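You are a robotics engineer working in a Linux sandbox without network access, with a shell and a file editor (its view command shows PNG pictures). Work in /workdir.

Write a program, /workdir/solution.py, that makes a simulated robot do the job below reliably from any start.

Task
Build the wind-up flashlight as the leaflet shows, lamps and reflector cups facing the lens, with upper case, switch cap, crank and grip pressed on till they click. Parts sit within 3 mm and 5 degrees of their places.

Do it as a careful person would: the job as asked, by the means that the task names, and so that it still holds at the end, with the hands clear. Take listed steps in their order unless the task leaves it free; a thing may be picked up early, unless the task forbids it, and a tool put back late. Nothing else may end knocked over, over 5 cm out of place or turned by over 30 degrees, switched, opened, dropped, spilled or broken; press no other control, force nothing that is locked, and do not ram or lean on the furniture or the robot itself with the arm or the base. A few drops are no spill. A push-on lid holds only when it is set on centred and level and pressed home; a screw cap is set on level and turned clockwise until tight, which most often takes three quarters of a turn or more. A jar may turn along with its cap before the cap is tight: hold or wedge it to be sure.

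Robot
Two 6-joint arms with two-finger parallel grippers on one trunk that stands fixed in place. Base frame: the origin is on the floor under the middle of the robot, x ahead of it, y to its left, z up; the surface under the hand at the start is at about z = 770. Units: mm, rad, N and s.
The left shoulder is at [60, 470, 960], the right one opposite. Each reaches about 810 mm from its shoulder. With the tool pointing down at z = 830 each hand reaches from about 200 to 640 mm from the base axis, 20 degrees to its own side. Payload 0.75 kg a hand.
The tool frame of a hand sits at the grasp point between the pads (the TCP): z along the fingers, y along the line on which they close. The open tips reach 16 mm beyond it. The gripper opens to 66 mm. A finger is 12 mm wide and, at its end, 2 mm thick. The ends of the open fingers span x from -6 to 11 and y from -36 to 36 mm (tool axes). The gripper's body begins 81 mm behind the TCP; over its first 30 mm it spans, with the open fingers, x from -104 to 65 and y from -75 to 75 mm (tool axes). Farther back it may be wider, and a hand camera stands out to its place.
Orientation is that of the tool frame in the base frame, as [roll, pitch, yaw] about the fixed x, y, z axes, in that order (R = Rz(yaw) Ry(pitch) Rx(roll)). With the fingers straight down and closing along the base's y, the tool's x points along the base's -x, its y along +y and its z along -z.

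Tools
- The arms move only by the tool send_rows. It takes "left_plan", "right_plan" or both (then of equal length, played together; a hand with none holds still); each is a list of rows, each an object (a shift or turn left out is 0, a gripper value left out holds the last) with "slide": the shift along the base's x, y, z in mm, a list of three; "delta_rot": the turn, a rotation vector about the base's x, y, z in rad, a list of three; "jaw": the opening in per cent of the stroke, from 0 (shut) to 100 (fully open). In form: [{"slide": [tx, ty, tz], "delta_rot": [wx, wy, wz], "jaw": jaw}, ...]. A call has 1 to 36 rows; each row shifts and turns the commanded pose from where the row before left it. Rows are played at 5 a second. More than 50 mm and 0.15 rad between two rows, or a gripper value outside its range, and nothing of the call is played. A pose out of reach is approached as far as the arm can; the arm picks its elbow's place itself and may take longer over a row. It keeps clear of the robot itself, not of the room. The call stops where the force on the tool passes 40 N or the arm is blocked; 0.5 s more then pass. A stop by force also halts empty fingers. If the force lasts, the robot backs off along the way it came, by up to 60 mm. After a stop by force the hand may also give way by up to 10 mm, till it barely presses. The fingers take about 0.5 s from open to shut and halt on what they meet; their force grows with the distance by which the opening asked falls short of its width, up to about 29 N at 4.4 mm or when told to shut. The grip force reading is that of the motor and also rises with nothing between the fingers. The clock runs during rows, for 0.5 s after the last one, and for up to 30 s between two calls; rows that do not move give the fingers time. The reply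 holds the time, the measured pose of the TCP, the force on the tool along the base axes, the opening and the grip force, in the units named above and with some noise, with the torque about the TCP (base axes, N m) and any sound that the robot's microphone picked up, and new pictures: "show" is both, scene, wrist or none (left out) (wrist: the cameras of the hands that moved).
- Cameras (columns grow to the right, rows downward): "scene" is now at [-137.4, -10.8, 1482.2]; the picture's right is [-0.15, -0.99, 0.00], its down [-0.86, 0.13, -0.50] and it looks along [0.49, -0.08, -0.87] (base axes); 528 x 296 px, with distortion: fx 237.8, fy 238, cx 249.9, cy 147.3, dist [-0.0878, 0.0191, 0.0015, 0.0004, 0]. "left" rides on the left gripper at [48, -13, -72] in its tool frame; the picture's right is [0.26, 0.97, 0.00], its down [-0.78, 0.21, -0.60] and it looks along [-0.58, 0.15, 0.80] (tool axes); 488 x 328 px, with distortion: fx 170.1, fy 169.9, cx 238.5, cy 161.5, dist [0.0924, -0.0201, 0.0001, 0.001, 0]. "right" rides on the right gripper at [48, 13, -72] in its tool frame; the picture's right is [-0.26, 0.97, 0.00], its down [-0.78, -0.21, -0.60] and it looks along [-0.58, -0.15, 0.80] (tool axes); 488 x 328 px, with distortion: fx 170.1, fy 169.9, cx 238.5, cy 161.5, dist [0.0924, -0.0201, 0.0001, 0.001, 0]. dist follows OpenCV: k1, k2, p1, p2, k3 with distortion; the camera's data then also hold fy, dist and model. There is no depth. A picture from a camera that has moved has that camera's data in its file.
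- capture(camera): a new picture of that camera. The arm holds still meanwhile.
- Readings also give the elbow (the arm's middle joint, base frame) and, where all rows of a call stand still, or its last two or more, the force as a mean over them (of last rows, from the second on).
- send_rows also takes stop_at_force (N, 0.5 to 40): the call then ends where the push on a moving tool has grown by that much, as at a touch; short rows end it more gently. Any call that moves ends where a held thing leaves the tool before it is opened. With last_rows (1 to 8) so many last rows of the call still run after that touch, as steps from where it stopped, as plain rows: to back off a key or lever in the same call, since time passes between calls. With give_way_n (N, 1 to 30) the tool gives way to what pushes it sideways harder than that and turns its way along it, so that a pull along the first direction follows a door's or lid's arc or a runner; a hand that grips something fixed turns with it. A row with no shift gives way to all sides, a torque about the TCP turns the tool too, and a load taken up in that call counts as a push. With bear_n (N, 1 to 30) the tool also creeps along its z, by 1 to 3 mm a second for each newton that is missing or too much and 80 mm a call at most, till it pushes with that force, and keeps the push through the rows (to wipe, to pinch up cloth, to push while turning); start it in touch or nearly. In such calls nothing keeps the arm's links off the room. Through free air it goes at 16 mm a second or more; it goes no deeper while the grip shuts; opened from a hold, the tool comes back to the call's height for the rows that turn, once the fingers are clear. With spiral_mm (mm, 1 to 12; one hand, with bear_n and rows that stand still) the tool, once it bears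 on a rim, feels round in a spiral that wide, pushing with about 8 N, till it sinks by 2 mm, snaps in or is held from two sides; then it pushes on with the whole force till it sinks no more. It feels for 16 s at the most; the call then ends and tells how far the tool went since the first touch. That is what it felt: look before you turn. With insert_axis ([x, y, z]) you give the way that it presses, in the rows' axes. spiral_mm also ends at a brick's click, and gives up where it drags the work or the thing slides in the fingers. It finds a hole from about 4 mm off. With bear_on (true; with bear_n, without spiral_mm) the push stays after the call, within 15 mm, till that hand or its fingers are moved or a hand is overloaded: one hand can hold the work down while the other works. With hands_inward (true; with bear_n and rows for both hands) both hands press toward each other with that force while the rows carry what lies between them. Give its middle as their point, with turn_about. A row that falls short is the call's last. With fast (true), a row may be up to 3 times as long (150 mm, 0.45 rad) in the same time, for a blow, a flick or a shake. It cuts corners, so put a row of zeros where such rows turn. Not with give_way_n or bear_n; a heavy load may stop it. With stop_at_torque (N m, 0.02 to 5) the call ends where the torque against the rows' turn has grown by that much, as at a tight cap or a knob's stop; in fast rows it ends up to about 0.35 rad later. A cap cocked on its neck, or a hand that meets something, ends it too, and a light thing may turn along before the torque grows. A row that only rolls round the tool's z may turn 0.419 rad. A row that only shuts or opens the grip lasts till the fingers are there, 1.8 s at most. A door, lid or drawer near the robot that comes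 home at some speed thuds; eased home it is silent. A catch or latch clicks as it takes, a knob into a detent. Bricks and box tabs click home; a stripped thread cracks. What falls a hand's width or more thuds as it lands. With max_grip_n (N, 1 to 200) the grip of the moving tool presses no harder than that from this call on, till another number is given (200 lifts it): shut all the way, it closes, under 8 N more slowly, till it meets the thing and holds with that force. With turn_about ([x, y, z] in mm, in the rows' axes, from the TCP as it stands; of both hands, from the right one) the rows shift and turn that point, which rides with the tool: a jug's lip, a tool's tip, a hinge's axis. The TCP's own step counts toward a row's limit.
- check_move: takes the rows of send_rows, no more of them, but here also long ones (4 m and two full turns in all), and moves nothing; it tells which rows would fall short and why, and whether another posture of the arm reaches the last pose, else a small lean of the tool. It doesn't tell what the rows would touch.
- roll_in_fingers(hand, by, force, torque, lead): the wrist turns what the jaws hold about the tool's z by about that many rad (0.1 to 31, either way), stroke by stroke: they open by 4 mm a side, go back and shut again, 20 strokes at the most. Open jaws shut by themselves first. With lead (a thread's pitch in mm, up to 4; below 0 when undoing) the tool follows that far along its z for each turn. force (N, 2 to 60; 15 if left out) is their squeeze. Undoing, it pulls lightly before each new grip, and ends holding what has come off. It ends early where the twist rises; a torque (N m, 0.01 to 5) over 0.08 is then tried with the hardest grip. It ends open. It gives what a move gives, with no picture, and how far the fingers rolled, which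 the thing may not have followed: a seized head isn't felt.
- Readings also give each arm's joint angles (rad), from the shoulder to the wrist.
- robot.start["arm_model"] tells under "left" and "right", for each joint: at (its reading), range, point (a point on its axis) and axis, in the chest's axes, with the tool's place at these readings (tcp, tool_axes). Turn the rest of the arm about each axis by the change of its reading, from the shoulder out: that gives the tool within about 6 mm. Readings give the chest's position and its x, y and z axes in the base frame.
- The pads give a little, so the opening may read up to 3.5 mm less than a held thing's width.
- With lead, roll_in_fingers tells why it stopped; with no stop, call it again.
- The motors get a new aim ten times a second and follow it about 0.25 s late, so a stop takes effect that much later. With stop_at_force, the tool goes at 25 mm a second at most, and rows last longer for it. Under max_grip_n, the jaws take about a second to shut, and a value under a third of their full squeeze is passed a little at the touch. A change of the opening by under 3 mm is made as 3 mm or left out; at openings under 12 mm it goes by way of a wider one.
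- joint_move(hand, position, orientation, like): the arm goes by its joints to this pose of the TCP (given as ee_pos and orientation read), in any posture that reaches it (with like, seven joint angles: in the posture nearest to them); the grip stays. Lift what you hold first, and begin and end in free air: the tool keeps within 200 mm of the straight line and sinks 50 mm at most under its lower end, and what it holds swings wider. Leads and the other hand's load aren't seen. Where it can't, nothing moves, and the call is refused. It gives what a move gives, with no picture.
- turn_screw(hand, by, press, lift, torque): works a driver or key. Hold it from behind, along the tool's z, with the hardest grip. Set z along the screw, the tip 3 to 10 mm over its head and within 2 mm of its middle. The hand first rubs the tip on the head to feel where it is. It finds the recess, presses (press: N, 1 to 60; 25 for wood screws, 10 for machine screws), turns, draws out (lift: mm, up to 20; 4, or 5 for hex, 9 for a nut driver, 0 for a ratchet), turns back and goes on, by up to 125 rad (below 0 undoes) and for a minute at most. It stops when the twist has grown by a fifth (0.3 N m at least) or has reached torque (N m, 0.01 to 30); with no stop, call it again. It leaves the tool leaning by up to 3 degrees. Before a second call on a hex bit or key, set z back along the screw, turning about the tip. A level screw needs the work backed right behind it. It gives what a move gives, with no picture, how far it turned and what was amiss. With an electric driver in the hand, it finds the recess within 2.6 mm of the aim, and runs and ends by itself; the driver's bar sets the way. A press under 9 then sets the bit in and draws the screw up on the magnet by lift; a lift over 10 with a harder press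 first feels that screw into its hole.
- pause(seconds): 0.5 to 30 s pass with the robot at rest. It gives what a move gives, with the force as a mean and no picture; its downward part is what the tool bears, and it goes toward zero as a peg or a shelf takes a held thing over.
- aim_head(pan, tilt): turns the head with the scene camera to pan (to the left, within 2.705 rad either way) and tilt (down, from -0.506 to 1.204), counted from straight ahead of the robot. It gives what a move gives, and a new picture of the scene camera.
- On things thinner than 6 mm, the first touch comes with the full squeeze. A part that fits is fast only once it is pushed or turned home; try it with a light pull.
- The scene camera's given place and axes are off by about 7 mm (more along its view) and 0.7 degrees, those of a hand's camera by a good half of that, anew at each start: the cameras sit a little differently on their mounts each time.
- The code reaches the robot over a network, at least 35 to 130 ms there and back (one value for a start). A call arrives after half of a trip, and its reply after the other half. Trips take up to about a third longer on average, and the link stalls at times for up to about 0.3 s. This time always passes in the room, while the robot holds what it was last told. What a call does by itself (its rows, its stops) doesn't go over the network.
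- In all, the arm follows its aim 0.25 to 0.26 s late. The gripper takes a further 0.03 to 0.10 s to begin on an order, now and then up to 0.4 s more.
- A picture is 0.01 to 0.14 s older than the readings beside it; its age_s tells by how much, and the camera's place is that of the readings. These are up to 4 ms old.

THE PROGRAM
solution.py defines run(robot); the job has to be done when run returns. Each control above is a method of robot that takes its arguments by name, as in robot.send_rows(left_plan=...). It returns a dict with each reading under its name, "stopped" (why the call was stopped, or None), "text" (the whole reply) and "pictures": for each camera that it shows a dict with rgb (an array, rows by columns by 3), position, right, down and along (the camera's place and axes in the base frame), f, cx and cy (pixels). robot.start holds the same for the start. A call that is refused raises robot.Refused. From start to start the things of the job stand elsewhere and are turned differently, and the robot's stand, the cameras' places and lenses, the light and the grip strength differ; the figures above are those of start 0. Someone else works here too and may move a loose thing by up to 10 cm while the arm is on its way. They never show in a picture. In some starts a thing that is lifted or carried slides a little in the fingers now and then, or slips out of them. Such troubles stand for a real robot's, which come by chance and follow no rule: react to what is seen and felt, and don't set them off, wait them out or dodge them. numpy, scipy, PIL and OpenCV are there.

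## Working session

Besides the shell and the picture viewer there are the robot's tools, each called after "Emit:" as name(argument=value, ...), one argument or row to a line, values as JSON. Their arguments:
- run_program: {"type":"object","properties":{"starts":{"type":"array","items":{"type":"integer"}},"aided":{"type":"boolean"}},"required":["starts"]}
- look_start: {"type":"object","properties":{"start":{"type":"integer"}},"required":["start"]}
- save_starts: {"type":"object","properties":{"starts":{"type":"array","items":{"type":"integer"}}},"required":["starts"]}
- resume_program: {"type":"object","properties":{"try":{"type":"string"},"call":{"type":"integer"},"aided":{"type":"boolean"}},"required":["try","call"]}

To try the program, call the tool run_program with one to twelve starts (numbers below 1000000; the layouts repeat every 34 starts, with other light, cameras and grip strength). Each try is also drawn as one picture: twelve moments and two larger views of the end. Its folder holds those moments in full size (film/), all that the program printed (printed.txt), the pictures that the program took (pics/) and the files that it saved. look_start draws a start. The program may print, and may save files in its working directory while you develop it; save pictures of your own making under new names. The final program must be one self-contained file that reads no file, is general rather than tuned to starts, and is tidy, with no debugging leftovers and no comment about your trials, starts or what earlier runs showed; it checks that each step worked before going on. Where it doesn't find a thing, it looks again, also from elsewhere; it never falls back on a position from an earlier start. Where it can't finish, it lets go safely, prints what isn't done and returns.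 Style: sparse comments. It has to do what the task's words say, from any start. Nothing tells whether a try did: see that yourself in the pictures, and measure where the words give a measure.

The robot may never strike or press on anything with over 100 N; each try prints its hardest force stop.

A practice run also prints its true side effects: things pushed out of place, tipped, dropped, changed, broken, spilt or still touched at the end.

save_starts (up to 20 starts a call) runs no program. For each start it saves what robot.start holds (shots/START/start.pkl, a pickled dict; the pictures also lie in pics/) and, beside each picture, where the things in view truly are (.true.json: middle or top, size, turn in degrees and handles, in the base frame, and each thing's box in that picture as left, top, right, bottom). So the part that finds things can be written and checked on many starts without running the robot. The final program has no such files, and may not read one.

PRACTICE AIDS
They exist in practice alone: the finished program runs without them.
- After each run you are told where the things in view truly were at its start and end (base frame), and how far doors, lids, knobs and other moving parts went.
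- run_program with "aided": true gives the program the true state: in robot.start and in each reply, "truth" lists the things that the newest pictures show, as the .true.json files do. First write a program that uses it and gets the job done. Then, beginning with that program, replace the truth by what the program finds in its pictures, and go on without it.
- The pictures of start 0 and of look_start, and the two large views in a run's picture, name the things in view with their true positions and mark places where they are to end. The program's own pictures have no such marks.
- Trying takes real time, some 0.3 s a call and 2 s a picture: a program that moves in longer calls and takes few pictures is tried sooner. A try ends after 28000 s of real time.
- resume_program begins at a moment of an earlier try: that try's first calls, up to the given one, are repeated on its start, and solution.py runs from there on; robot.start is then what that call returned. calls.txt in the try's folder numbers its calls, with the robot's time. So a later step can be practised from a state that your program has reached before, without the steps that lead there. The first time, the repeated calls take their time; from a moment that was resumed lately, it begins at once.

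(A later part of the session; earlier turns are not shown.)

```bash
cd /workdir; cat src/i_job.py
```

```text
# ---------------------------------------------------------------- keeping track of the bench

class Missing(Exception):
    """Something that cannot be found; the job ends."""


class Part:
    def __init__(self, name, kind, host=None, place=I4):
        self.name, self.kind, self.host, self.place = name, kind, host, place
        self.pose, self.built, self.snapped, self.felt = None, False, False, False
        self.dislike = np.zeros((2, len(kind.grasps)))

    @property
    def centre(self):
        return apply(self.pose, self.kind.middle)

    @property
    def seat(self):
        T = self.host.pose @ self.place
        return frame(self.place[:3, :3], T[:3, 3]) if self.host.kind.spins else T

    def misplacement(self):
        """How far the part is beside its seat and above it, and by how many degrees it is turned."""
        D = inv(self.seat) @ self.pose @ self.kind.turns
        off, axes = apply(D[0], self.kind.middle) - self.kind.middle, [2] if self.kind.spins else [0, 1, 2]
        return norm(off[:2]), off[2], np.arccos(np.clip(D[:, axes, axes].min(1).max(), -1, 1)) / DEG

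    def sits(self, leniency=1.0):
        """The pictures tell the tilt of a small part only roughly, but one that is perched on its seat is well off."""
        beside, above, turned = self.misplacement()
        return np.hypot(beside, above) < 2.3 * leniency and turned < (3.5 + 70 / self.kind.radius) * leniency

    def is_engaged(self):
        beside, above, turned = self.misplacement()
        return beside < 5 and above < self.kind.entry - 1 and turned < 16

    def is_on_case(self):
        return self.pose is not None and (np.abs(self.centre[:2]) < [78, 30]).all()


def kit():
    """The parts by name, as far as the leaflet and the fixtures tell where they are."""
    parts = {'lower case': Part('lower case', LOWER_CASE)}
    for name, kind, host, place in STEPS:
        parts[name] = Part(name, kind, parts[host], place)
    for name, x in zip(('lower case', 'lamp board', 'lens'), (0, *HOLDERS)):
        parts[name].pose = shift(x)
    return parts


# Where each arm looks on its side of the bench, and from which direction.
SURVEY = [(30, -30, (0, -0.5, 1)), (20, 0, (0.7, 0, 1)), (60, 0, (-0.4, -0.5, 1)), (60, -130, (0.3, 0.3, 1)),
          (200, -130, (0, -0.3, 1)), (310, -110, (-0.3, 0, 1)), (290, 20, (0, -0.4, 1)), (230, 65, (-0.2, -0.3, 1)),
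          (150, 30, (0.4, -0.3, 1))]


class Workshop:
    """The robot at its bench: it keeps track of the arms, the cameras and the parts."""

    def __init__(self, robot):
        self.robot, self.kit = robot, kit()
        self.arms = [Arm(robot, name) for name in ('left', 'right')]
        self.parts = [self.kit[step[0]] for step in STEPS]
        self.active, self.views, self.random = None, [], np.random.default_rng(0)

    def bodies(self, *but):
        return [(p.kind.shape, p.pose) for p in self.parts if p.pose is not None and p not in but]

    def scenery(self, *but):
        return [(FIXTURES if self.kit['lower case'] in but else BENCH, I4), (TABLE_TOP, I4)] + self.bodies(*but)

    def terrain(self, *but):
        return Terrain([(BENCH, I4)] + self.bodies(*but))

    def go(self, arm, T, jaw, terrain, load=np.zeros((0, 3)), spare=0):
        points = np.vstack([finger_points(max(arm.width, jaw or 0))[::7], BODY, load])
        for _ in range(2):
            arm.travel(T, lambda S: terrain.lift(shift(z=-spare) @ S, points) if terrain else 0, jaw)
            if norm(gap(T, arm.pose) * [1, 1, 1, 200, 200, 200]) < 30:
                return
        raise Trouble(f'the {arm.name} arm does not get there')

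    def park(self, arm):
        T = arm.calibration.room @ frame(DOWN, (300, -430 * arm.side, 1000))
        self.go(arm, T, 66, self.terrain() if arm.calibration.room is not I4 else None)

    def use(self, arm):
        if self.active not in (None, arm):
            self.park(self.active)
        self.active = arm

    def find_bench(self):
        for arm in self.arms:
            self.park(arm)
        for pan, tilt in (0, 1.0), (0, 0.85), (0.25, 0.95), (-0.25, 0.95):
            bench = bench_in(self.robot.aim_head(pan=pan, tilt=tilt)['pictures']['scene'])
            if bench is not None:
                for arm in self.arms:
                    arm.calibration.room = inv(bench)
                return
        raise Missing('the lower case was not found')

    def loosen(self, mm):
        for arm in self.arms:
            arm.calibration.loosen(mm)

    def place_view(self, arm, shot, tries=2, learn=True, held=()):
        """The view of a shot, placed by the bench that it shows, and how well that fits; it also calibrates the arm."""
        origin = np.zeros(3)
        T, doubt = arm.calibration.expect(shot[1], origin)
        view = arm.view(*shot)
        view.bodies += [(shape, inv(arm.mount) @ H) for shape, H in held]
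        others = self.scenery()[1:]
        fit = hunt([view], BENCH, I4, np.linalg.inv(doubt), others, tries)
        if learn and fit.score < 0.35:
            pushed = np.diag([1, 1, 0, 0, 0, MAT_LEVER ** -2]) * 7 ** 2
            wide = hunt([view], BENCH, I4, np.linalg.inv(doubt + pushed), others, 8)
            if wide.score > max(1.2 * fit.score + 0.03, 0.27):
                fit = wide
                self.loosen(7)
        if fit.score > 0.15:
            view.pose = inv(fit.T) @ view.pose
            if learn:
                arm.calibration.learn(shot[1], origin, inv(fit.T) @ T, np.linalg.inv(fit.info))
        return view, fit.score

    def look(self, arm, held=(), free=True):
        return self.place_view(arm, arm.shot(free), held=held)[0]

    def survey_shots(self, arm, vary=0.0):
        self.use(arm)
        terrain, shots, mirror = self.terrain(), [], np.array([arm.side, 1, 1])
        for x, y, wish in SURVEY:
            target, wish = np.array([[x, y, 0], wish]) * mirror + self.random.normal(size=(2, 3)) * [[20, 20, 0], [0.3, 0.3, 0]] * vary
            T = lookout(arm, terrain, target, 205, wish, 60)[0]
            if T is not None:
                with suppress(Trouble):
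                    self.go(arm, T, 66, terrain, spare=45)
                    shots.append(arm.shot())
        return shots

    def calibrate(self, arm):
        """Surveys the arm's side of the bench and learns the arm's errors from it; returns the views."""
        blank = arm.calibration
        for vary in 0, 1, 1:
            shots, results = self.survey_shots(arm, vary), []
            arm.find_fingers(shots)
            for first in range(3):
                arm.calibration = deepcopy(blank)
                order = shots[first:3] + shots[:first] + shots[3:]
                scores = [self.place_view(arm, shot, (32, 12, 8, 4)[min(k, 3)])[1] for k, shot in enumerate(order)]
                results.append((np.mean(scores[:4]), arm.calibration))
                if results[-1][0] > 0.36:
                    break
            score, arm.calibration = max(results, key=lambda r: r[0])
            if score > 0.2:
                return [self.place_view(arm, shot, learn=False)[0] for shot in shots]
            arm.calibration = blank
        raise Missing(f'the {arm.name} camera does not find the bench')

    def survey(self):
        return [self.place_view(arm, shot)[0] for arm in self.arms for shot in self.survey_shots(arm, 1)]

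    def take_stock(self, views):
        """Checks where the loose parts are thought to be, and looks for those that are not there."""
        loose = [self.kit[name] for name in EASIEST_TO_TELL if not self.kit[name].built]
        for part in loose:
            nearest = [] if part.pose is None else nearest_views(views, part.centre, 3)
            if nearest and self.fit(part, nearest, 2, 3).support < 0.55 * part.kind.plain:
                part.pose = None
        for part in loose:
            if part.pose is None:
                fit = find(part.kind, views, self.bodies())
                part.pose = fit and fit.T

    def close_views(self, centre, bearings=(0, 100, -100, 180, 50, -50), distance=140):
        """Three views of a place from different sides."""
        terrain, views, eyes = self.terrain(), [], []
        first = self.active if abs(centre[0]) < 80 else self.arms[int(centre[0] > 0)]
        for arm in sorted(self.arms, key=lambda arm: arm is not first):
            home = unit((apply(arm.calibration.room, shoulder(arm.side)) - centre) * [1, 1, 0])
            for bearing in bearings:
                T = lookout(arm, terrain, centre, distance, rot(EZ * bearing * DEG) @ home * 0.75 + EZ, 25)[0]
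                if T is None or any(norm((T @ arm.mount)[:3, 3] - eye) < 40 for eye in eyes):
                    continue
                self.use(arm)
                eyes.append((T @ arm.mount)[:3, 3])
                with suppress(Trouble):
                    self.go(arm, T, 66, terrain)
                    views.append(self.look(arm))
                if len(views) == 3:
                    break
            if len(views) > 1:
                self.views = views
                return views
        raise Trouble('the place cannot be seen')

    def fit(self, part, views, mm, degrees, tries=1):
        """A fit of a part near where it is thought to be."""
        info = about(spread(mm, degrees), part.pose[:3, :3] @ part.kind.middle)
        return hunt(views, part.kind.shape, part.pose, info, self.scenery(part), tries)

    def refit_host(self, part, views):
        """The case is loose in its jig and takes along what is built into it; the crank has play of its own."""
        lower, upper, crank = (self.kit[name] for name in ('lower case', 'upper case', 'crank'))
        case = upper if upper.snapped else lower
        level = frame(rot(EZ * heading(case.pose)), (*case.pose[:2, 3], case.place[2, 3]))
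        fit = hunt(views, case.kind.shape, level, spread([0.6, 0.6, 0.25], [0.3, 0.3, 0.6]), self.scenery(case))
        if fit.support > 0.4 * case.kind.plain:
            moved = fit.T @ inv(case.pose)
            for other in self.kit.values():
                if other.built or other in (lower, case):
                    other.pose = moved @ other.pose
        if part.host is crank:
            fit = hunt(views, CRANK.shape, crank.pose, spread([0.6, 0.6, 0.4], [1.5, 1.5, 4]), self.scenery(crank), 4)
            if fit.support > 0.4 * CRANK.plain:
                crank.pose = fit.T

    def track(self, part, views):
        """Fits a part that is on the case; whether it shows. One that was felt to reach its seat may show less well."""
        self.refit_host(part, views)
        plain, least = part.kind.plain, 0.25 if part.felt else 0.5
        best, fit = self.fit(part, views, [0.8, 0.8, 1.5], 2.5, 2), self.fit(part, views, [3, 3, 4], 10, 16)
        if fit.support > max(1.25 * best.support + 0.02, 0.55 * plain):
            best = fit
        if best.support < 1.3 * least * plain and not part.built and not part.snapped:
            fit = self.fit(part, views, [8, 5, 6], 25, 96)
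            best = fit if fit.support > 0.85 * plain else best
        if best.support > least * plain:
            part.pose = best.T
        return best.support > least * plain

    def inspect(self, part, centre, leniency=1.0):
        """Looks at a place from near by; whether the part rests there."""
        kind, views = part.kind, self.close_views(centre)
        rivals = [p for p in self.parts if not p.built and p.pose is not None and norm(p.centre - centre) < 12]
        others = self.scenery(part, *rivals)
        fit = locate(kind, views, centre, others, 4)
        if part.pose is not None:
            fit = max(fit, polish(kind, views, self.fit(part, views, [2, 2, 1], 3), others, 3), key=merit)
        if fit.support < leniency * kind.plain or intrudes(kind, fit.T, self.bodies(*(p for p in self.parts if not p.built))):
            return False
        if kind.wrong is not None:
            fit, margin = right_way_round(kind, views, fit.T, others)
            if margin < 1.15:
                views = views + self.close_views(apply(fit.T, kind.middle), (50, -50, 140, -140, 0), 112)
                fit = right_way_round(kind, views, fit.T, others)[0]
        for rival in rivals:
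            rival.pose = None
        part.pose = fit.T
        return True

    def seek(self, part):
        """Finds a part, looking ever more widely; someone may have moved it."""
        if part.is_on_case() and self.track(part, self.close_views(part.centre)):
            return
        if part.pose is not None:
            if self.inspect(part, part.centre):
                return
            part.pose = None
            fit = find(part.kind, self.views, self.bodies())
            if fit and self.inspect(part, apply(fit.T, part.kind.middle)):
                return
        for leniency in 1.0, 0.85, 0.75:
            views, tried = self.survey(), []
            self.take_stock(views)
            spots = [] if part.pose is None else [part.centre]
            spots += candidates(part.kind, views, self.bodies(part))[:3]
            spots += candidates(part.kind, views, self.bodies(*(p for p in self.parts if not p.built)))[:4]
            del views
            for spot in spots:
                if all(norm(spot - other) > 12 for other in tried):
                    tried.append(spot)
                    if self.inspect(part, spot, leniency):
                        return
                    part.pose = None
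        raise Missing(f'the {part.name} was not found')


# ---------------------------------------------------------------- handling the parts

class Builder(Workshop):
    """held: the part in the active hand, its pose there and the width by which it is held."""
    held = None

    def hover(self, arm, T, tolerance=0.9):
        """Goes straight to a pose and sees to it that the tool is turned as asked."""
        arm.line(T)
        for _ in range(3):
            if norm(gap(T, arm.pose)[3:]) > tolerance * DEG:
                arm.line(T)

    def check_hold(self, arm):
        part, _, width = self.held
        if not max(0.7, width - 4.5) < arm.width < width + 2.2:
            raise Trouble(f'the {part.name} is not in the fingers as it should be')

    def grasp(self, arm, part, G, width):
        """Brings the fingers round a part by sight and shuts them."""
        kind = part.kind
        overlap = np.clip(apply(part.pose, kind.shape.points)[:, 2].max() - apply(part.pose @ G, PAD)[2], 4, 12)
        self.use(arm)
        self.go(arm, shift(z=overlap + 26) @ part.pose @ G, np.clip(width + PICK_PLAY, 10, 66), self.terrain())
        for mm in 0.8, 0.4:
            fit = self.fit(part, [self.look(arm)], [mm, mm, 0.3], [1, 1, 0.5 + mm])
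            if fit.count > 25 and fit.support < 0.35 * kind.plain:
                raise Trouble(f'the {part.name} is no longer there')
            part.pose = fit.T
            if mm > 0.5:
                self.hover(arm, shift(z=overlap + 9) @ part.pose @ G)
        goal = apply(part.pose @ G, PAD)
        arm.settle(PAD, goal + EZ * (overlap + 2), 0.8, 4)
        if arm.lower(PAD, goal, 0.8) > 2.5:
            raise Trouble('the fingers are blocked')
        arm.ease()
        arm.settle(PAD, goal, 0.5, 3)
        miss = gap(inv(arm.pose) @ part.pose @ G @ shift(*PAD), shift(*PAD))
        arm.grip(0)
        self.held = part, nudge(shift(*PAD), miss * [1, 0, 1, 0, 1, 0]) @ shift(*-PAD) @ inv(G), width
        self.check_hold(arm)

    def in_hand(self, arm, host=False, free=True):
        """Looks how the part sits in the fingers, and with host where its seat is; returns how far it has slid."""
        part, H, width = self.held
        self.check_hold(arm)
        view = self.look(arm, [(part.kind.shape, H)], free)
        tool, rider = arm.pose, view.bodies.pop()
        view.pose = tool @ arm.mount

        def fit(mm, degrees, tries):
            info = about(spread(mm, degrees, tool[:3, :3]), tool[:3, :3] @ (PAD - H[:3, 3]))
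            return hunt([view], part.kind.shape, tool @ H, info, self.scenery(part), tries)

        still, slid = fit([0.5, 0.25, 0.4], [0.7, 1.7, 0.7], 1), fit([3, 0.4, 3], [1.5, 10, 3], 16)
        now = inv(tool) @ (slid if slid.support > 1.3 * still.support + 0.02 else still).T
        self.held = part, now, width
        if host:
            view.bodies.append((rider[0], inv(arm.mount) @ now))
            self.refit_host(part, [view])
        return np.abs(apply(now, part.kind.shape.points) - apply(H, part.kind.shape.points)).max()

    def carry(self, arm, T, options, offset, play, host=False):
        """Brings the held part to an offset from the pose T, or from a better one of options if it slides in the fingers."""
        part, H, width = self.held
        terrain, near, far = self.terrain(), shift(*offset), shift(*offset + 14 * EZ)
        self.go(arm, far @ T @ inv(H), None, terrain, apply(H, part.kind.shape.points[::5]))
        for looks in range(5):
            before = part.seat if host else I4
            slid = self.in_hand(arm, host)
            H, moved = self.held[1], (part.seat if host else I4) @ inv(before)
            T, options = moved @ T, [(moved @ S, cost) for S, cost in options]
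            if slid < 1.5 and looks:
                return T
            if slid > 2:
                T = best_place(arm, part.kind, H, options, terrain, width + play)
                if T is None:
                    break
                if norm(gap(T @ inv(H), arm.pose)[3:]) > 12 * DEG:
                    self.go(arm, far @ T @ inv(H), None, terrain, apply(H, part.kind.shape.points[::5]))
            self.hover(arm, near @ T @ inv(H), 0.7)
        raise Trouble(f'the {part.name} has slid in the fingers')

    def let_go(self, arm, play):
        part, H, width = self.held
        if arm.width > 0.7:
            part.pose = arm.pose @ H
        arm.ease()
        arm.grip(min(max(width, arm.width) + play + 0.5, 66))
        self.held = None
        self.loosen(1.0)
        arm.rise(18)

    def put_down(self, arm, T):
        T = self.carry(arm, T, [(shift(z=z) @ T, z) for z in (0, 2, 4)], 10 * EZ, PICK_PLAY)
        arm.lower(PAD, apply(T @ inv(self.held[1]), PAD), -0.3)
        self.let_go(arm, PICK_PLAY)

    def engage(self, arm, T):
        """Lowers the held part into its seat, feeling for it where it is caught.

        Returns the pose in which to let it go, how far that is over the seat, the tool's point that is to meet the seat,
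        and the seat's place."""
        part, snaps = self.held[0], arm.snaps
        kind = part.kind
        for radius in 3, 4, 5:
            rise = apply(T, kind.middle)[2] - apply(part.seat, kind.middle)[2]
            T = self.carry(arm, T, seats(part), kind.aside + EZ * (kind.entry + 9 - rise), SEAT_PLAY, True)
            rise = apply(T, kind.middle)[2] - apply(part.seat, kind.middle)[2]
            goal = apply(part.seat, EZ * kind.entry) - EZ * kind.entry
            point = apply(self.held[1] @ inv(T), part.seat[:3, 3] + EZ * rise)
            caught = max(min(kind.entry - 2 - kind.give, 0.62 * kind.entry), rise + 1)
            if kind.aside.any():
                arm.settle(point, goal + 0.7 * kind.aside + EZ * (kind.entry + 1.5), 1.0, 3)
            arm.settle(point, goal + EZ * (kind.entry + 1.8), 0.35)
            heights = [np.inf, arm.lower(point, goal, rise - 0.7 * kind.give, kind.entry - 1.5 - kind.give)]
            while caught < heights[-1] < heights[-2] - 1.5 and arm.snaps == snaps:
                arm.feel_round(radius)
                heights.append(apply(arm.pose, point)[2] - goal[2])
            self.check_hold(arm)
            if heights[-1] <= caught or arm.snaps > snaps:
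                return T, rise, point, goal
            arm.ease()
            self.loosen(1.0)
            arm.rise(10)
        raise Trouble(f'the {part.name} does not find its seat')

    def insert(self, arm, T):
        """Sets the held part into its seat and pushes it home."""
        part, snaps = self.held[0], arm.snaps
        kind = part.kind
        T, rise, point, goal = self.engage(arm, T)
        height = apply(arm.pose, point)[2] - goal[2]
        if arm.snaps == snaps and height > rise + 1.5 + kind.clicks:
            height = arm.lower(point, goal, rise, np.inf, 8)
        if kind.clicks:
            part.snapped = arm.snaps > snaps or arm.push(point, 31, goal[2] - 2.5 - 2 * kind.give)
        self.let_go(arm, SEAT_PLAY)
        part.pose, part.felt = shift(z=-rise) @ T, height < 1.8

    def press(self, part):
        """Presses a part home with the shut fingertips; whether there was room to."""
        kind, terrain = part.kind, self.terrain()
        top = apply(part.pose, kind.top) if kind.clicks else part.centre + kind.top - kind.middle
        poses = LOOKOUTS.copy()
        poses[:, :3, 3] = top + EZ * 3 - poses[:, :3, :3] @ PAD
        choices = [cheapest(poses, strain(arm, poses) + (arm is not self.active), lambda T: terrain.crowding(T, 0))
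                   for arm in self.arms]
        arm, (T, _) = min(zip(self.arms, choices), key=lambda choice: choice[1][1])
        if T is None:
            return False
        self.use(arm)
        self.go(arm, shift(z=22) @ T, 0, terrain)
        self.look(arm)
        self.hover(arm, shift(z=8) @ T)
        self.look(arm)
        tips = PAD + np.array([[-4.85, 0, 0], [4.85, 0, 0]])
        lowness = np.exp(-(tips - PAD) @ T[2, :3] / 0.7)
        point, snaps = lowness @ tips / lowness.sum(), arm.snaps
        depth = -max(part.misplacement()[1], 0) - 3 - kind.give
        arm.settle(point, top + EZ * 3)
        height = arm.lower(point, top, depth, 0, 7)
        if kind.clicks and not part.snapped:
            part.snapped = arm.snaps > snaps or height > depth + 0.4 and arm.push(point, 33, top[2] + depth - 2)
        arm.ease()
        self.loosen(1.0)
        arm.rise(15)
        return True

    def move(self, part, goals):
        """Makes one move of a part toward one of goals; None stands for its seat."""
        move = plan(self.arms, part, goals or seats(part), self.terrain(part))
        if move is None:
            return False
        k, grasp, part.pose, T, last = move
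        arm, width = self.arms[k], part.kind.widths[grasp]
        lift = part.kind.entry + 5 if part.is_on_case() else 12
        part.dislike[k, grasp] += 1.0
        part.dislike[k, part.kind.widths == width] += 0.4
        self.grasp(arm, part, part.kind.grasps[grasp], width)
        part.pose, part.felt = None, False
        arm.rise(max(lift, 12))
        self.check_hold(arm)
        if last and not goals:
            self.insert(arm, T)
        else:
            self.put_down(arm, T)
        return True

    def make_room(self, part):
        """Takes away the loose part that lies nearest to one that cannot be reached."""
        near = [p for p in self.parts if not p.built and p is not part and p.pose is not None
                and norm(p.centre - part.centre) < p.kind.radius + part.kind.radius + 45]
        for other in sorted(near, key=lambda p: norm(p.centre - part.centre) - p.kind.radius)[:2]:
            self.seek(other)
            if self.move(other, resting_places(other.kind, self.terrain())):
                return
        raise Trouble(f'the {part.name} cannot be grasped')

    def free_hand(self):
        """After a mishap: lifts the hand clear and puts down what it still holds."""
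        arm = self.active
        if self.held is None:
            return
        part, H, width = self.held
        arm.grip(0)
        if part.pose is not None or arm.width < 0.7:
            pose, under = part.pose, apply(arm.pose, PAD) * [1, 1, 0]
            self.let_go(arm, SEAT_PLAY if part.is_on_case() else PICK_PLAY)
            part.pose = set_down(part.kind, np.eye(3), under) if pose is None else pose
            return
        arm.ease()
        arm.rise(12)
        terrain, R = self.terrain(), (arm.pose @ H)[:3, :3]
        hanging = [(shift(z=z) @ set_down(part.kind, R, spot), 6 + z / 2) for spot in terrain.free_spots(20) for z in (0, 4, 10, 18)]
        T = best_place(arm, part.kind, H, resting_places(part.kind, terrain) + hanging, terrain, arm.width + PICK_PLAY)
        if T is None:
            raise Trouble(f'there is no room to put the {part.name} down')
        self.go(arm, shift(z=15) @ T @ inv(H), None, terrain, apply(H, part.kind.shape.points[::5]))
        arm.lower(PAD, apply(T @ inv(H), PAD), -0.3)
        self.let_go(arm, PICK_PLAY)

    def build(self, part):
        """Goes on with a part until it is seen in its seat, or has clicked."""
        part.built, pressed = False, False
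        for _ in range(16):
            try:
                self.free_hand()
                if part.snapped:
                    self.track(part, self.close_views(part.centre))
                else:
                    self.seek(part)
                part.built = part.snapped if part.kind.clicks else part.sits()
                if part.built:
                    return
                pressed = not pressed and part.is_engaged() and self.press(part)
                if not pressed and not self.move(part, None):
                    self.make_room(part)
            except Trouble as trouble:
                print(f'{part.name}: {trouble}')
        raise Missing(f'the {part.name} does not go into its place')

    def review(self):
        """Before the case is closed: builds anew what has come out of its seat."""
        inner = [p for p in self.parts if p.built]
        for x in -30, 50:
            views = self.close_views(np.array([x, 0, 20.0]))
            for part in inner:
                if abs(part.centre[0] - x) < 40 and self.track(part, views) and not part.sits(1.5):
                    part.built = False
        for part in inner:
            if not part.built:
                self.build(part)

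    def swing_crank(self, by):
        """Takes the crank by its grip, lifts its arm level and winds it on by an angle."""
        crank, grip = self.kit['crank'], self.kit['grip']
        level = frame(rot(EZ * heading(crank.pose)), crank.seat[:3, 3])
        path = [level @ turn(EZ * a) for a in np.linspace(0, by, 2 + int(abs(by) / 0.2))]
        motions = np.array(path + [path[-1] @ turn(-3 * DEG * EY)]) @ inv(crank.pose)
        k, grasp, grip.pose = plan_stroke(self.arms, grip, motions, self.terrain(grip))
        arm = self.arms[k]
        grip.dislike[k, grasp] += 0.5
        self.grasp(arm, grip, GRIP.grasps[grasp], GRIP.widths[grasp])
        start, crank_in_hand = arm.pose, inv(arm.pose) @ crank.pose
        for T in motions @ start:
            arm.line(T, free=False)
            arm.step(PAD, apply(T, PAD), free=False)
            crank.pose = arm.pose @ crank_in_hand
        self.let_go(arm, PICK_PLAY)

    def rest_crank(self):
        """Sees to it that the crank's arm lies on the switch cap and its hub is down."""
        crank, grip = self.kit['crank'], self.kit['grip']
        for _ in range(8):
            try:
                self.free_hand()
                views = self.close_views(crank.centre)
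                self.refit_host(crank, views)
                crank.pose = hunt(views, CRANK.shape, crank.pose, spread(1.5, [3, 3, 7]), self.scenery(crank, grip), 16).T
                grip.pose = grip.seat
                left = wrap(heading(self.kit['upper case'].pose) + np.pi - heading(crank.pose))
                if abs(left) > 10 * DEG:
                    self.swing_crank(np.clip(left, -0.9, 0.9))
                elif angle(crank.pose[:3, 2], EZ) < 5.3 * DEG or not self.press(crank):
                    return
            except Trouble as trouble:
                print(f'crank: {trouble}')
        raise Missing('the crank does not rest on the switch cap')

    def work(self):
        self.find_bench()
        self.take_stock(sum((self.calibrate(arm) for arm in self.arms), []))
        for part in self.parts:
            if part.kind is UPPER_CASE:
                self.review()
            self.build(part)
        self.rest_crank()

    def withdraw(self):
        for _ in range(2):
            with suppress(Trouble):
                self.free_hand()
        for _ in range(2):
            with suppress(Trouble):
                if self.active:
                    self.park(self.active)
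                return


def run(robot):
    builder = Builder(robot)
    try:
        builder.work()
        print('The flashlight is built.')
    except (Trouble, Missing) as trouble:
        print(f'Stopped: {trouble}. Not mounted:', ', '.join(p.name for p in builder.parts if not p.built) or 'nothing')
    finally:
        builder.withdraw()
```

```bash
cd /workdir; cat src/f_arm.py src/d_models.py
```

```text
# ---------------------------------------------------------------- one arm

class Trouble(Exception):
    """A step that did not work."""


class Slack:
    """How far each joint's command leads it within its friction band, tracked by a particle filter."""
    BAND = np.array([3, 14, 8, 3, 4, 3]) * 1e-3

    def __init__(self, n=400):
        self.random = np.random.default_rng(1)
        self.band = self.BAND[:, None] * np.exp(0.3 * self.random.normal(size=(6, n)))
        self.forget()

    def forget(self):
        self.lead = self.band * self.random.uniform(-1, 1, self.band.shape)

    def follow(self, orders, moved, seconds, noise, free):
        """Updates the particles after a run of orders. When the tool is not free, the lead beyond the band is a push."""
        shape = self.band.shape
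        orders = orders[..., None] + np.zeros(shape)
        orders[-1] += noise @ self.random.normal(size=(noise.shape[1], shape[1]))
        held, lead = self.lead, self.lead + orders.sum(0)
        if not free:
            self.lead = lead - moved[:, None]
            return
        for order in orders:
            held = np.clip(held + order, -self.band, self.band)
        held *= np.exp(-seconds / 17)
        off = (lead - held - moved[:, None]) / (0.0006 + 0.05 * np.abs(moved[:, None]))
        weight = np.cumsum((1 + off ** 2 / 4) ** -2.5, 1)
        picks = np.array([np.searchsorted(w, (np.arange(shape[1]) + 0.5) / shape[1] * w[-1]) for w in weight])
        self.lead = np.take_along_axis(held, picks, 1)
        usual = self.BAND[:, None]
        band = np.take_along_axis(self.band, picks, 1)
        self.band = usual * (band / usual) ** 0.995 * np.exp(0.025 * self.random.normal(size=shape))

    def best_shift(self, to_joints, to_miss, miss):
        """The shift of the command that is likeliest to remove a miss."""
        band, lead = self.band[:, ::8], self.lead[:, ::8]
        best = np.linalg.solve(to_miss @ to_joints, miss)
        for width in 5.0, 2.5, 1.2, 0.6, 0.3, 0.15:
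            shifts = best + width * np.r_[np.zeros((1, 3)), self.random.normal(size=(150, 3))]
            ahead = lead + (shifts @ to_joints.T)[..., None]
            gain = to_miss @ (ahead - 0.95 * np.clip(ahead, -band, band))
            cost = ((gain.mean(2) - miss) ** 2 + 0.4 * gain.var(2)).sum(1) + 0.004 * (shifts ** 2).sum(1)
            best = shifts[cost.argmin()]
        return best


def straight(start, end):
    """Poses along a straight move that slows down at its end."""
    d = gap(end, start)
    size = max(norm(d[:3]) / 12, norm(d[3:]) / 0.08)
    n = int(size) + 2 if size > 0.05 else 0
    return [nudge(start, d * (1 - (1 - (k + 1) / n) ** 1.6)) for k in range(n)]


class Arm:
    STIFFNESS, TOUCH = np.array([43, 265, 227, 10, 37, 10]) * 1e3, 5.5

    def __init__(self, robot, name):
        self.robot, self.name, self.side = robot, name, 1 if name == 'right' else -1
        self.calibration, self.slack = Calibration(self.side), Slack()
        self.gains, self.snaps = np.ones(3), 0
        self.read(robot.start)
        self.mount = inv(forward(self.side, self.q) @ self.calibration.flange()) @ View(robot.start['pictures'][name]).pose

    def read(self, reply):
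        self.reply, self.time = reply, reply['time']
        self.q = read_joints(self.name, reply)
        self.width, self.force = reply[self.name + '_width'], reply[self.name + '_contact_force'][2]
        self.snaps += any(line.startswith('heard') and 'snap' in line for line in reply['text'].splitlines())

    @property
    def pose(self):
        return self.calibration.tool(self.q)

    def sag(self, q):
        return chain(self.side, q)[1][2] * [0, 4.2e-5, 2.5e-5, 0, 0, 0]

    def aim(self, aims, **options):
        """Moves the joints' commands from the first of aims through the others."""
        poses = [forward(self.side, q + self.sag(q)) for q in aims]
        return self.send(list(map(gap, poses[1:], poses)), np.diff(aims, axis=0), **options)

    def send(self, steps, orders=np.zeros((1, 6)), jaw=None, free=True, jaw_step=0, **options):
        """Plays steps (shift and turn) that change the joints' commands by orders."""
        rows = []
        for k, d in enumerate(steps):
            n = int(max(norm(d[:3]) / 48, norm(d[3:]) / 0.145)) + 1
            rows += [dict(slide=(d[:3] / n).tolist(), delta_rot=(d[3:] / n).tolist()) for _ in range(n)]
            if k == jaw_step and jaw is not None:
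                rows[-n]['jaw'] = float(np.clip(jaw / 0.66, 0, 100))
        q, then = self.q, self.time
        for k in range(0, len(rows), 36):
            try:
                self.read(self.robot.send_rows(**{self.name + '_plan': rows[k:k + 36]}, **options))
            except self.robot.Refused as refusal:
                raise Trouble(refusal)
            stopped = self.reply['stopped']
            if stopped or 'out of reach' in self.reply['text'] or 'bear_n' in options:
                self.slack.forget()
                if 'bear_n' in options or 'now the measured one' in (stopped or ''):
                    self.slack.lead -= 0.6 * self.sag(self.q)[:, None]
                if stopped and free:
                    raise Trouble(stopped)
                return
        rough = np.linalg.pinv(chain(self.side, self.q)[1])[:, 3:] * 0.004 * np.any(np.array(steps)[:, 3:])
        noise = np.c_[np.eye(6) * 0.0005 * np.any(steps), rough]
        free = free and (len(rows) > 3 or abs(self.force) < self.TOUCH)
        self.slack.follow(orders, self.q - q, min(self.time - then - 0.2 * len(rows), 20), noise, free)

    def follow(self, path, **options):
        """Goes along joint angles, taking up the slack wherever a joint turns round."""
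        path = np.vstack([self.q, path])
        band, leads = self.slack.band.mean(1), [self.slack.lead.mean(1)]
        for step in np.diff(path, axis=0):
            leads.append(np.clip(leads[-1] + 6 * step, -0.9 * band, 0.9 * band))
        self.aim(path + leads, **options)

    def to_joints(self):
        return np.linalg.pinv(chain(self.side, self.q + self.slack.lead.mean(1))[1])[:, :3]

    def slide(self, shifts, **options):
        """Pure shifts of the command; they are carried out more finely than turns."""
        return self.send([np.r_[d, 0, 0, 0] for d in shifts], shifts @ self.to_joints().T, **options)

    def line(self, T, **options):
        self.follow([self.calibration.joints(S) for S in straight(self.pose, T) or [T]], **options)

    def step(self, point, goal, **options):
        """One fine step that brings a point of the tool to a goal."""
        here = apply(self.pose, point)
        W = np.diag([1, 1, 0.5])
        J = self.calibration.tool(self.q, here)[1][:3, :6]
        d = self.slack.best_shift(self.to_joints(), W @ J, W @ (goal - here))
        return self.slide([0.75 * d, 0.25 * d] if norm(d) > 3 else [d], **options)

    def settle(self, point, goal, tolerance=0.4, tries=6):
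        for _ in range(tries):
            if norm((goal - apply(self.pose, point)) * [1, 1, 0.4]) < tolerance or self.force > self.TOUCH + 1:
                return
            self.step(point, goal)
        if norm((goal - apply(self.pose, point)) * [1, 1, 0.4]) > 3.5:
            raise Trouble('the hand does not get there')

    def lower(self, point, goal, depth, guided=-np.inf, force=TOUCH):
        """Lowers a point of the tool over a goal until it is down to depth or bears with a force; returns its height.

        Below the height guided, it is left to the seat to steer."""
        before = np.inf
        for _ in range(22):
            here = apply(self.pose, point)
            height = here[2] - goal[2]
            if height < depth + 0.4 or self.force > force + 4 * (before - height > 1):
                break
            before = height
            self.step(point, np.r_[(here if height < guided else goal)[:2], goal[2] + max(height - 2.4, depth - 0.6)])
        return apply(self.pose, point)[2] - goal[2]

    def ease(self):
        for _ in range(4):
            if self.force > self.TOUCH - 1:
                self.slide([EZ * min(0.6 * self.force - 1.5, 3)], free=False)

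    def rise(self, height):
        start = apply(self.pose, PAD)
        for z in np.linspace(0, 1, int(height / 5) + 2)[1:] ** 1.3 * height:
            self.step(PAD, start + EZ * z)

    def travel(self, T, lift, jaw=None):
        """A move by the joints, raised wherever lift(pose) asks for it."""
        joints, tool = self.calibration.joints, self.calibration.tool
        start, end = (shift(z=lift(S)) @ S for S in (self.pose, T))
        q0, q1 = joints(start), joints(end)
        poses = [tool(q0 + (q1 - q0) * t) for t in np.linspace(0, 1, 13)]
        n = int(sum(max(norm(d[:3]) / 30, norm(d[3:]) / 0.1) for d in map(gap, poses[1:], poses))) + 3
        t = np.arange(1, n) / n
        poses = [tool(q0 + (q1 - q0) * k) for k in 0.35 * t + 0.65 * t * t * (3 - 2 * t)]
        lifts = np.array([lift(S) for S in poses])
        poses = [shift(z=(lifts - 8 * np.abs(np.arange(n - 1) - k)).max()) @ S for k, S in enumerate(poses)]
        up = straight(self.pose, start)
        self.follow([joints(S) for S in up + poses + [end] + straight(end, T)], jaw=jaw, jaw_step=len(up))

    def bear(self, point, force):
        """Loads the joints so that a point of the tool, which is in touch, pushes down with a force."""
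        upward = self.calibration.tool(self.q, apply(self.pose, point))[1][2, :6]
        load = -upward * np.clip(force - self.force, -20, 6) / self.STIFFNESS
        self.aim(self.q + self.slack.lead.mean(1) + np.outer([0, 0.33, 0.67, 1, 1, 1], load), free=False)

    def push(self, point, limit, floor):
        """Pushes down ever harder, up to a snap, a force or a height, and lets up again; whether it snapped."""
        snaps = self.snaps
        for force in np.minimum(np.arange(8, limit + 8, 3.5), limit):
            self.bear(point, force)
            if self.snaps > snaps or self.reply['stopped'] or apply(self.pose, point)[2] < floor:
                break
        for _ in range(5):
            if self.force > 7:
                self.bear(point, self.force / 2 + 1)
        return self.snaps > snaps

    def feel_round(self, radius):
        self.send(np.zeros((2, 6)), free=False, bear_n=4, spiral_mm=radius, insert_axis=[0, 0, -1])

    def grip(self, width):
        self.send(np.zeros((3, 6)), jaw=width, free=width > 0)

    def shot(self, free=True):
        self.send(np.zeros((1, 6)), show='wrist', free=free)
        return self.reply['pictures'][self.name], self.q, self.width

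    def view(self, picture, q, width):
        view = View(picture, self.gains)
        view.pose = self.calibration.tool(q) @ self.mount
        view.bodies = [(Shape(fingers(width), 50), inv(self.mount))]
        return view

    def find_fingers(self, shots):
        """Colour gains and the camera's true place on the hand, from shots with open fingers."""
        pictures, q, _ = zip(*shots)
        self.gains = np.median([g for g in map(white_balance, pictures) if g is not None], 0)
        given = [inv(forward(self.side, a)) @ View(p).pose for p, a in zip(pictures, q)]
        view = View({**pictures[0], 'rgb': np.mean([p['rgb'] for p in pictures], 0)}, self.gains)
        view.pose = inv(self.calibration.flange()) @ nudge(given[0], np.mean([gap(T, given[0]) for T in given], 0))
        fit = hunt([view], Shape(fingers(self.width)[:4]), np.eye(4), spread(3.5, 0.5), tries=24)
        self.mount = inv(fit.T) @ view.pose
        return fit.score


# ---------------------------------------------------------------- the hand and the bench

def fingers(width):
    sections = [(16, -4.4, 5.3, 0, 1.5), (-6, -12.4, 9.4, 2.2, 11.9), (-40, -24.9, 17.5, 5.6, 23.1),
                (-44, -25, 24, 6, 25), (-70, -25, 27, 8, 28)]
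    return [dict(stuff=FINGER, corners=np.array([[s[1 + i], side * (width / 2 + s[3 + j]), s[0]]
                                                 for s in pair for j in (0, 1) for i in (0, 1)]))
            for pair in zip(sections, sections[1:]) for side in (-1, 1)]


def skin(pieces, step):
    """Points all over the faces of blocks."""
    points = []
    for a, b, c, d in np.array([p['corners'] for p in pieces])[:, BLOCK_FACES].reshape(-1, 4, 3):
        u, v = (np.linspace(0, 1, int(max(norm(e), norm(f)) / step) + 2) for e, f in ((b - a, c - d), (d - a, c - b)))
        u, v = (w.reshape(-1, 1) for w in np.meshgrid(u, v))
        points.append((a + u * (b - a)) * (1 - v) + (d + u * (c - d)) * v)
    return np.unique(np.vstack(points).round(1), axis=0)


TIPS = np.vstack([skin(fingers(0)[1:2], 4.0), skin(fingers(0)[3:8:2], 18.0)])
BODY = skin([box((-30, 40), (-62, 62), (-70, -112), VOID), box((20, 65), (-30, 30), (-70, -112), VOID),
             box((-104, 0), (-24, 24), (-108, -152), VOID), box((-35, 35), (-35, 35), (-112, -230), VOID)], 32.0)


def finger_points(width):
    one = TIPS + [0, width / 2, 0]
    return np.vstack([one, one * [1, -1, 1]])


# The bench has its origin under the middle of the lower case, on the mat; x points to the lens.
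MAT_X, MAT_Y, MAT_THICK, TABLE_EDGE, TABLE_Z = (-279.5, 279.5), (-170, 49.5), 9.0, -190.0, 770.0
FLOOR, WALL = 3.5, 19.7
POSTS = [(-32, 17.1, 24.2), (-8, 21.8, 28.7), (18.1, 26.3, 33.1)]
HOLDERS = 135, 195


def lower_case():
    pieces = [box((-75, 75), (-28, 28), (0, FLOOR), ORANGE), box((-75, -72), (-28, 28), (0, WALL), ORANGE),
              rod(14.2, (FLOOR, 8.3), ORANGE, (-52, 0), 12.4)]
    for s in (-1, 1):
        pieces += [box((-75, 75), (s * 28, s * 25), (0, WALL), ORANGE), rod(9.5, (FLOOR, 8.3), ORANGE, (34.1, s * 15.2), 7.9)]
        pieces += [box(x, (s * 20.7, s * 27), (FLOOR, 17.6), ORANGE) for x in ((46.3, 48.3), (52.3, 54.3), (67.3, 69.2), (73.2, 75))]
    for x, shoulder_z, top in POSTS:
        pieces += [rod(3.5, (FLOOR, shoulder_z), ORANGE, (x, 0)), rod(1.3, (shoulder_z, top), STEEL, (x, 0))]
    return pieces


def fixtures():
    pieces = [box(MAT_X, MAT_Y, (-MAT_THICK, 0), MAT), box((138.5, 146.5), (-122, -98), (0, 7.8), WOOD)]
    for s in (-1, 1):
        pieces += [box((s * 75.9, s * 83.8), (-36.8, 36.8), (0, 6.3), WOOD)]
        pieces += [box((s * 20, s * 83.8), (t * 28.9, t * 36.8), (0, 6.3), WOOD) for t in (-1, 1)]
        pieces += [box((x + s * 1.9, x + s * 7), (-20, 20), (0, 8.5), WOOD) for x in HOLDERS]
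    return pieces


FIXTURES, BENCH = Shape(fixtures(), 3.0), Shape(fixtures() + lower_case(), 3.0)
TABLE_TOP = Shape([box((-900, 900), (-300, 600), (-40, -MAT_THICK), TABLE)], 1000)
I4 = np.eye(4)
BATTERY_BOX = Shape([box((-48, 48), (-38, 38), (-MAT_THICK, 35), VOID)], 1000)
KEEP_OUT = [(BATTERY_BOX, frame(rot(EZ * 9 * DEG), (205, 138, 0))), (BATTERY_BOX, frame(rot(EZ * -5 * DEG), (350, 122, 0))),
            (Shape([box((-535, -376), (-178, -102), (-MAT_THICK, 48), VOID)], 1000), I4)]


# ---------------------------------------------------------------- the parts

def hold(at, width, cost=0.0, across=EY, pitch=(-60, 60), depth=3):
    """A family of grasps round a point: the fingers close along across and come in at any pitch about it."""
    poses = []
    for a in np.arange(pitch[0], pitch[1] + 1, 7.5) * DEG:
        z = rot(unit(across) * a) @ -(EY if across[2] else EZ)
        for y in unit(across), -unit(across):
            R = np.c_[np.cross(y, z), y, z]
            poses.append((frame(R, at - R @ (PAD - EZ * depth)), width, cost))
    return poses


class Kind:
    """A sort of part, with its origin under its middle as built and x toward the lens.

    entry: how far above its seat it begins to engage; give: how far its seat yields to a push;
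    aside: how far toward the lens it keeps on the way down, to pass its neighbour;
    ups: what points up when it rests on a flat top; flips: axes of half turns that make no difference;
    wrong: the axis of a half turn that looks much the same but is wrong; plain: the support of a sure fit."""

    def __init__(self, colour, pieces, holds, entry, ups, spins=False, flips=(), wrong=None, clicks=False, give=0.0, aside=0.0):
        self.colour, self.entry, self.spins, self.wrong, self.clicks, self.give = colour, entry, spins, wrong, clicks, give
        self.shape, self.ups, self.aside = Shape(pieces, 1.5), unit(ups), aside * EX
        self.plain = {MIRROR: 0.32, STEEL: 0.21, GREY: 0.24, WHITE: 0.26, GLASS: 0.33, BLACK: 0.18}.get(colour, 0.15)
        low, high = self.shape.points.min(0), self.shape.points.max(0)
        self.middle, self.size = (low + high) / 2, high - low
        self.radius = np.linalg.norm(self.shape.points - self.middle, axis=1).max()
        self.top = EZ * (100 - self.shape.cast(np.array([0, 2.0, 100]), -EZ[None])[0][0])
        flips = [I4] + [self.half_turn(axis) for axis in flips]
        self.turns = np.array([F @ turn(EZ * a) for F in flips for a in np.arange(0, 360, 10 if spins else 360) * DEG])
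        holds = [h for h in sum(holds, []) if self.shape.distance(apply(h[0], finger_points(h[1] + 3))).min() > 1.2]
        self.grasps, self.widths, self.costs = (np.array([h[k] for h in holds]) for k in range(3))

    def half_turn(self, axis):
        return shift(*self.middle) @ turn(axis * np.pi) @ shift(*-self.middle)


def gear(colour, radius, hub, height):
    pieces = [rod(radius, (0, 3.3), colour, bore=1.6), rod(hub, (3.3, height), colour, bore=1.6 * (colour != RED))]
    holds = [hold((0, 0, z), 2 * hub, cost) for z, cost in ((min(height - 4.5, 13), 0), (height - 2, 0.7))]
    holds.append(hold((0, 0, 1.6), 2 * radius, 3, pitch=(-180, 175)))
    return Kind(colour, pieces, holds, 7.5, [EZ, -EZ, (3.3 - height, 0, hub - radius)], spins=True, aside=2.5)


def plate(colour, half, pieces, **more):
    holds = [hold((0, 0, z), 48, cost, pitch=(-90, 90)) for z, cost in ((25, 0.6), (28, 1.0))]
    holds += [hold((0, y, z), 2 * half, cost + abs(y) / 30, EX, (-67.5, 67.5)) for y in (-14, 0, 14) for z, cost in ((24, 0), (28, 0.5))]
    holds.append(hold((0, 0, 15.5), 31, 1.0, EZ, ANY))
    pieces = [box((-half, half), (-24, 24), (0, 31), colour)] + pieces
    return Kind(colour, pieces, holds, 16.5, [EZ, EX, -EX, EY], **more)


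def peg(colour, pieces, width, heights, entry, **more):
    holds = [hold((0, 0, z), width, cost, pitch=pitch) for z, cost, pitch in heights]
    return Kind(colour, pieces, holds, entry, [EZ, EX, -EZ], spins=True, **more)


PAD = np.array([0.45, 0, 16])
LAMPS, SIDEWAYS = (-15, 0, 15), np.c_[EY, EZ, EX]
ABOVE, BELOW, ANY = (-90, 90), (90, 270), (-180, 175)
DYNAMO = Kind(STEEL, [rod(12, (0, 13), STEEL), rod(4.3, (13, 24), BRASS)],
              [hold((0, 0, 10), 24, 0, pitch=ANY), hold((0, 0, 12), 24, 0.6), hold((0, 0, 18.5), 8.6, 0.5), hold((0, 0, 21), 8.6, 1)],
              5.1, [EZ, EX], spins=True)
CELL = peg(GREEN, [rod(7.5, (0, 21), GREEN)], 15, [(15, 0, ABOVE), (17.5, 0.4, ABOVE), (20, 1.2, ABOVE)], 5.1, flips=[EY])
BOARD = plate(GREEN, 1.5, [box((1.5, 1.7), (y - 3.3, y + 3.3), (12.2, 18.8), YELLOW) for y in LAMPS], flips=[EX], wrong=EZ)
LENS = plate(GLASS, 1.5, [], flips=[EX, EY, EZ], aside=3)
REFLECTOR = plate(MIRROR, 6, [rod(r, (s * 6, s * 6.05), HOLE, (y, 15.5), axes=SIDEWAYS)
                             for y in LAMPS for s, r in ((-1, 2.9), (1, 7))], flips=[EX], wrong=EZ, aside=3)
LOWER_CASE = Kind(ORANGE, lower_case(), [], 0, [EZ])
UPPER_CASE = Kind(BLACK, [box((-75, 75), (-28, 28), (16.2, 19.2), BLACK), box((-75, -72), (-28, 28), (0, 18.2), BLACK),
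                          rod(6.25, (19.2, 19.25), HOLE, (18, 0)), rod(2, (19.2, 25.5), STEEL, (52, 0))]
                  + [box((-75, 75), (s * 28, s * 25), (0, 18.2), BLACK) for s in (-1, 1)],
                  [hold((x, 0, 11), 56, (x / 35) ** 2) for x in (-40, -20, 0, 20, 40)], 16, [EZ, -EZ], wrong=EZ, clicks=True)
CAP = peg(CYAN, [rod(7, (0, 9), CYAN), rod(2.8, (-0.05, 0), HOLE)], 14,
          [(5.5, 0, ABOVE), (7.5, 0.4, ABOVE), (3.5, 0, BELOW), (1.5, 0.4, BELOW)], 6.2, wrong=EX, clicks=True)
GRIP = peg(BLACK, [rod(7.3, (0, 15.7), BLACK), rod(5.8, (15.7, 18), BLACK)], 14.6,
           [(9.5, 0, ANY), (12, 0.3, ABOVE)], 8.6, wrong=EX, clicks=True, give=3.0)
CRANK = Kind(GREY, [rod(8.8, (0, 14.4), GREY, bore=4.9), rod(8.8, (12.4, 14.4), GREY),
                    box((-57.6, -6), (-4.3, 4.3), (7.8, 13.4), GREY), rod(2, (13.4, 22), STEEL, (-52.5, 0))],
             [hold((0, 0, 9), 17.6, abs(a) / 60, rot(EZ * a * DEG) @ EY, ANY) for a in (-35, -18, 0, 18, 35)]
             + [hold((-52.5, 0.4 * s, 18.6), 4, 2, EX, sorted((45 * s, 53 * s)), 0) for s in (-1, 1)]
             + [hold((0, 0, 1), 17.6, 2, EX, BELOW), hold((-20, 0, 10.6), 5.6, 0.3, EZ, ANY)],
             9, [(0.16, 0, 1), (0.078, 1, 0), (0.078, -1, 0), (-0.127, 0, -1)], clicks=True)

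# The leaflet's steps: each part, and its place on the part that bears it. The crank's weight tips the drive gear
# on its pin, so its arm is set over the switch cap, which keeps that tilt under 5 degrees.
STEPS = [('dynamo', DYNAMO, 'lower case', shift(-52, 0, FLOOR)),
         ('first cell', CELL, 'lower case', shift(34.1, 15.2, FLOOR)),
         ('second cell', CELL, 'lower case', shift(34.1, -15.2, FLOOR)),
         ('small gear', gear(WHITE, 15.8, 5.8, 18), 'lower case', shift(-32, 0, 17.1)),
         ('middle gear', gear(YELLOW, 17.8, 5.8, 14), 'lower case', shift(-8, 0, 21.8)),
         ('drive gear', gear(RED, 19.6, 4.5, 25.5), 'lower case', shift(18.1, 0, 26.3)),
         ('lamp board', BOARD, 'lower case', shift(50.3, 0, FLOOR)),
         ('reflector', REFLECTOR, 'lower case', shift(60.8, 0, FLOOR)),
         ('lens', LENS, 'lower case', shift(71.25, 0, FLOOR)),
         ('upper case', UPPER_CASE, 'lower case', shift(0, 0, 20)),
         ('switch cap', CAP, 'upper case', shift(52, 0, 19.3)),
         ('crank', CRANK, 'drive gear', shift(0, 0, 17) @ turn(EZ * np.pi)),
         ('grip', GRIP, 'crank', shift(-52.5, 0, 13.7))]
EASIEST_TO_TELL = ['upper case', 'drive gear', 'middle gear', 'first cell', 'second cell', 'switch cap', 'small gear',
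                   'lamp board', 'crank', 'grip', 'dynamo', 'lens', 'reflector']
```

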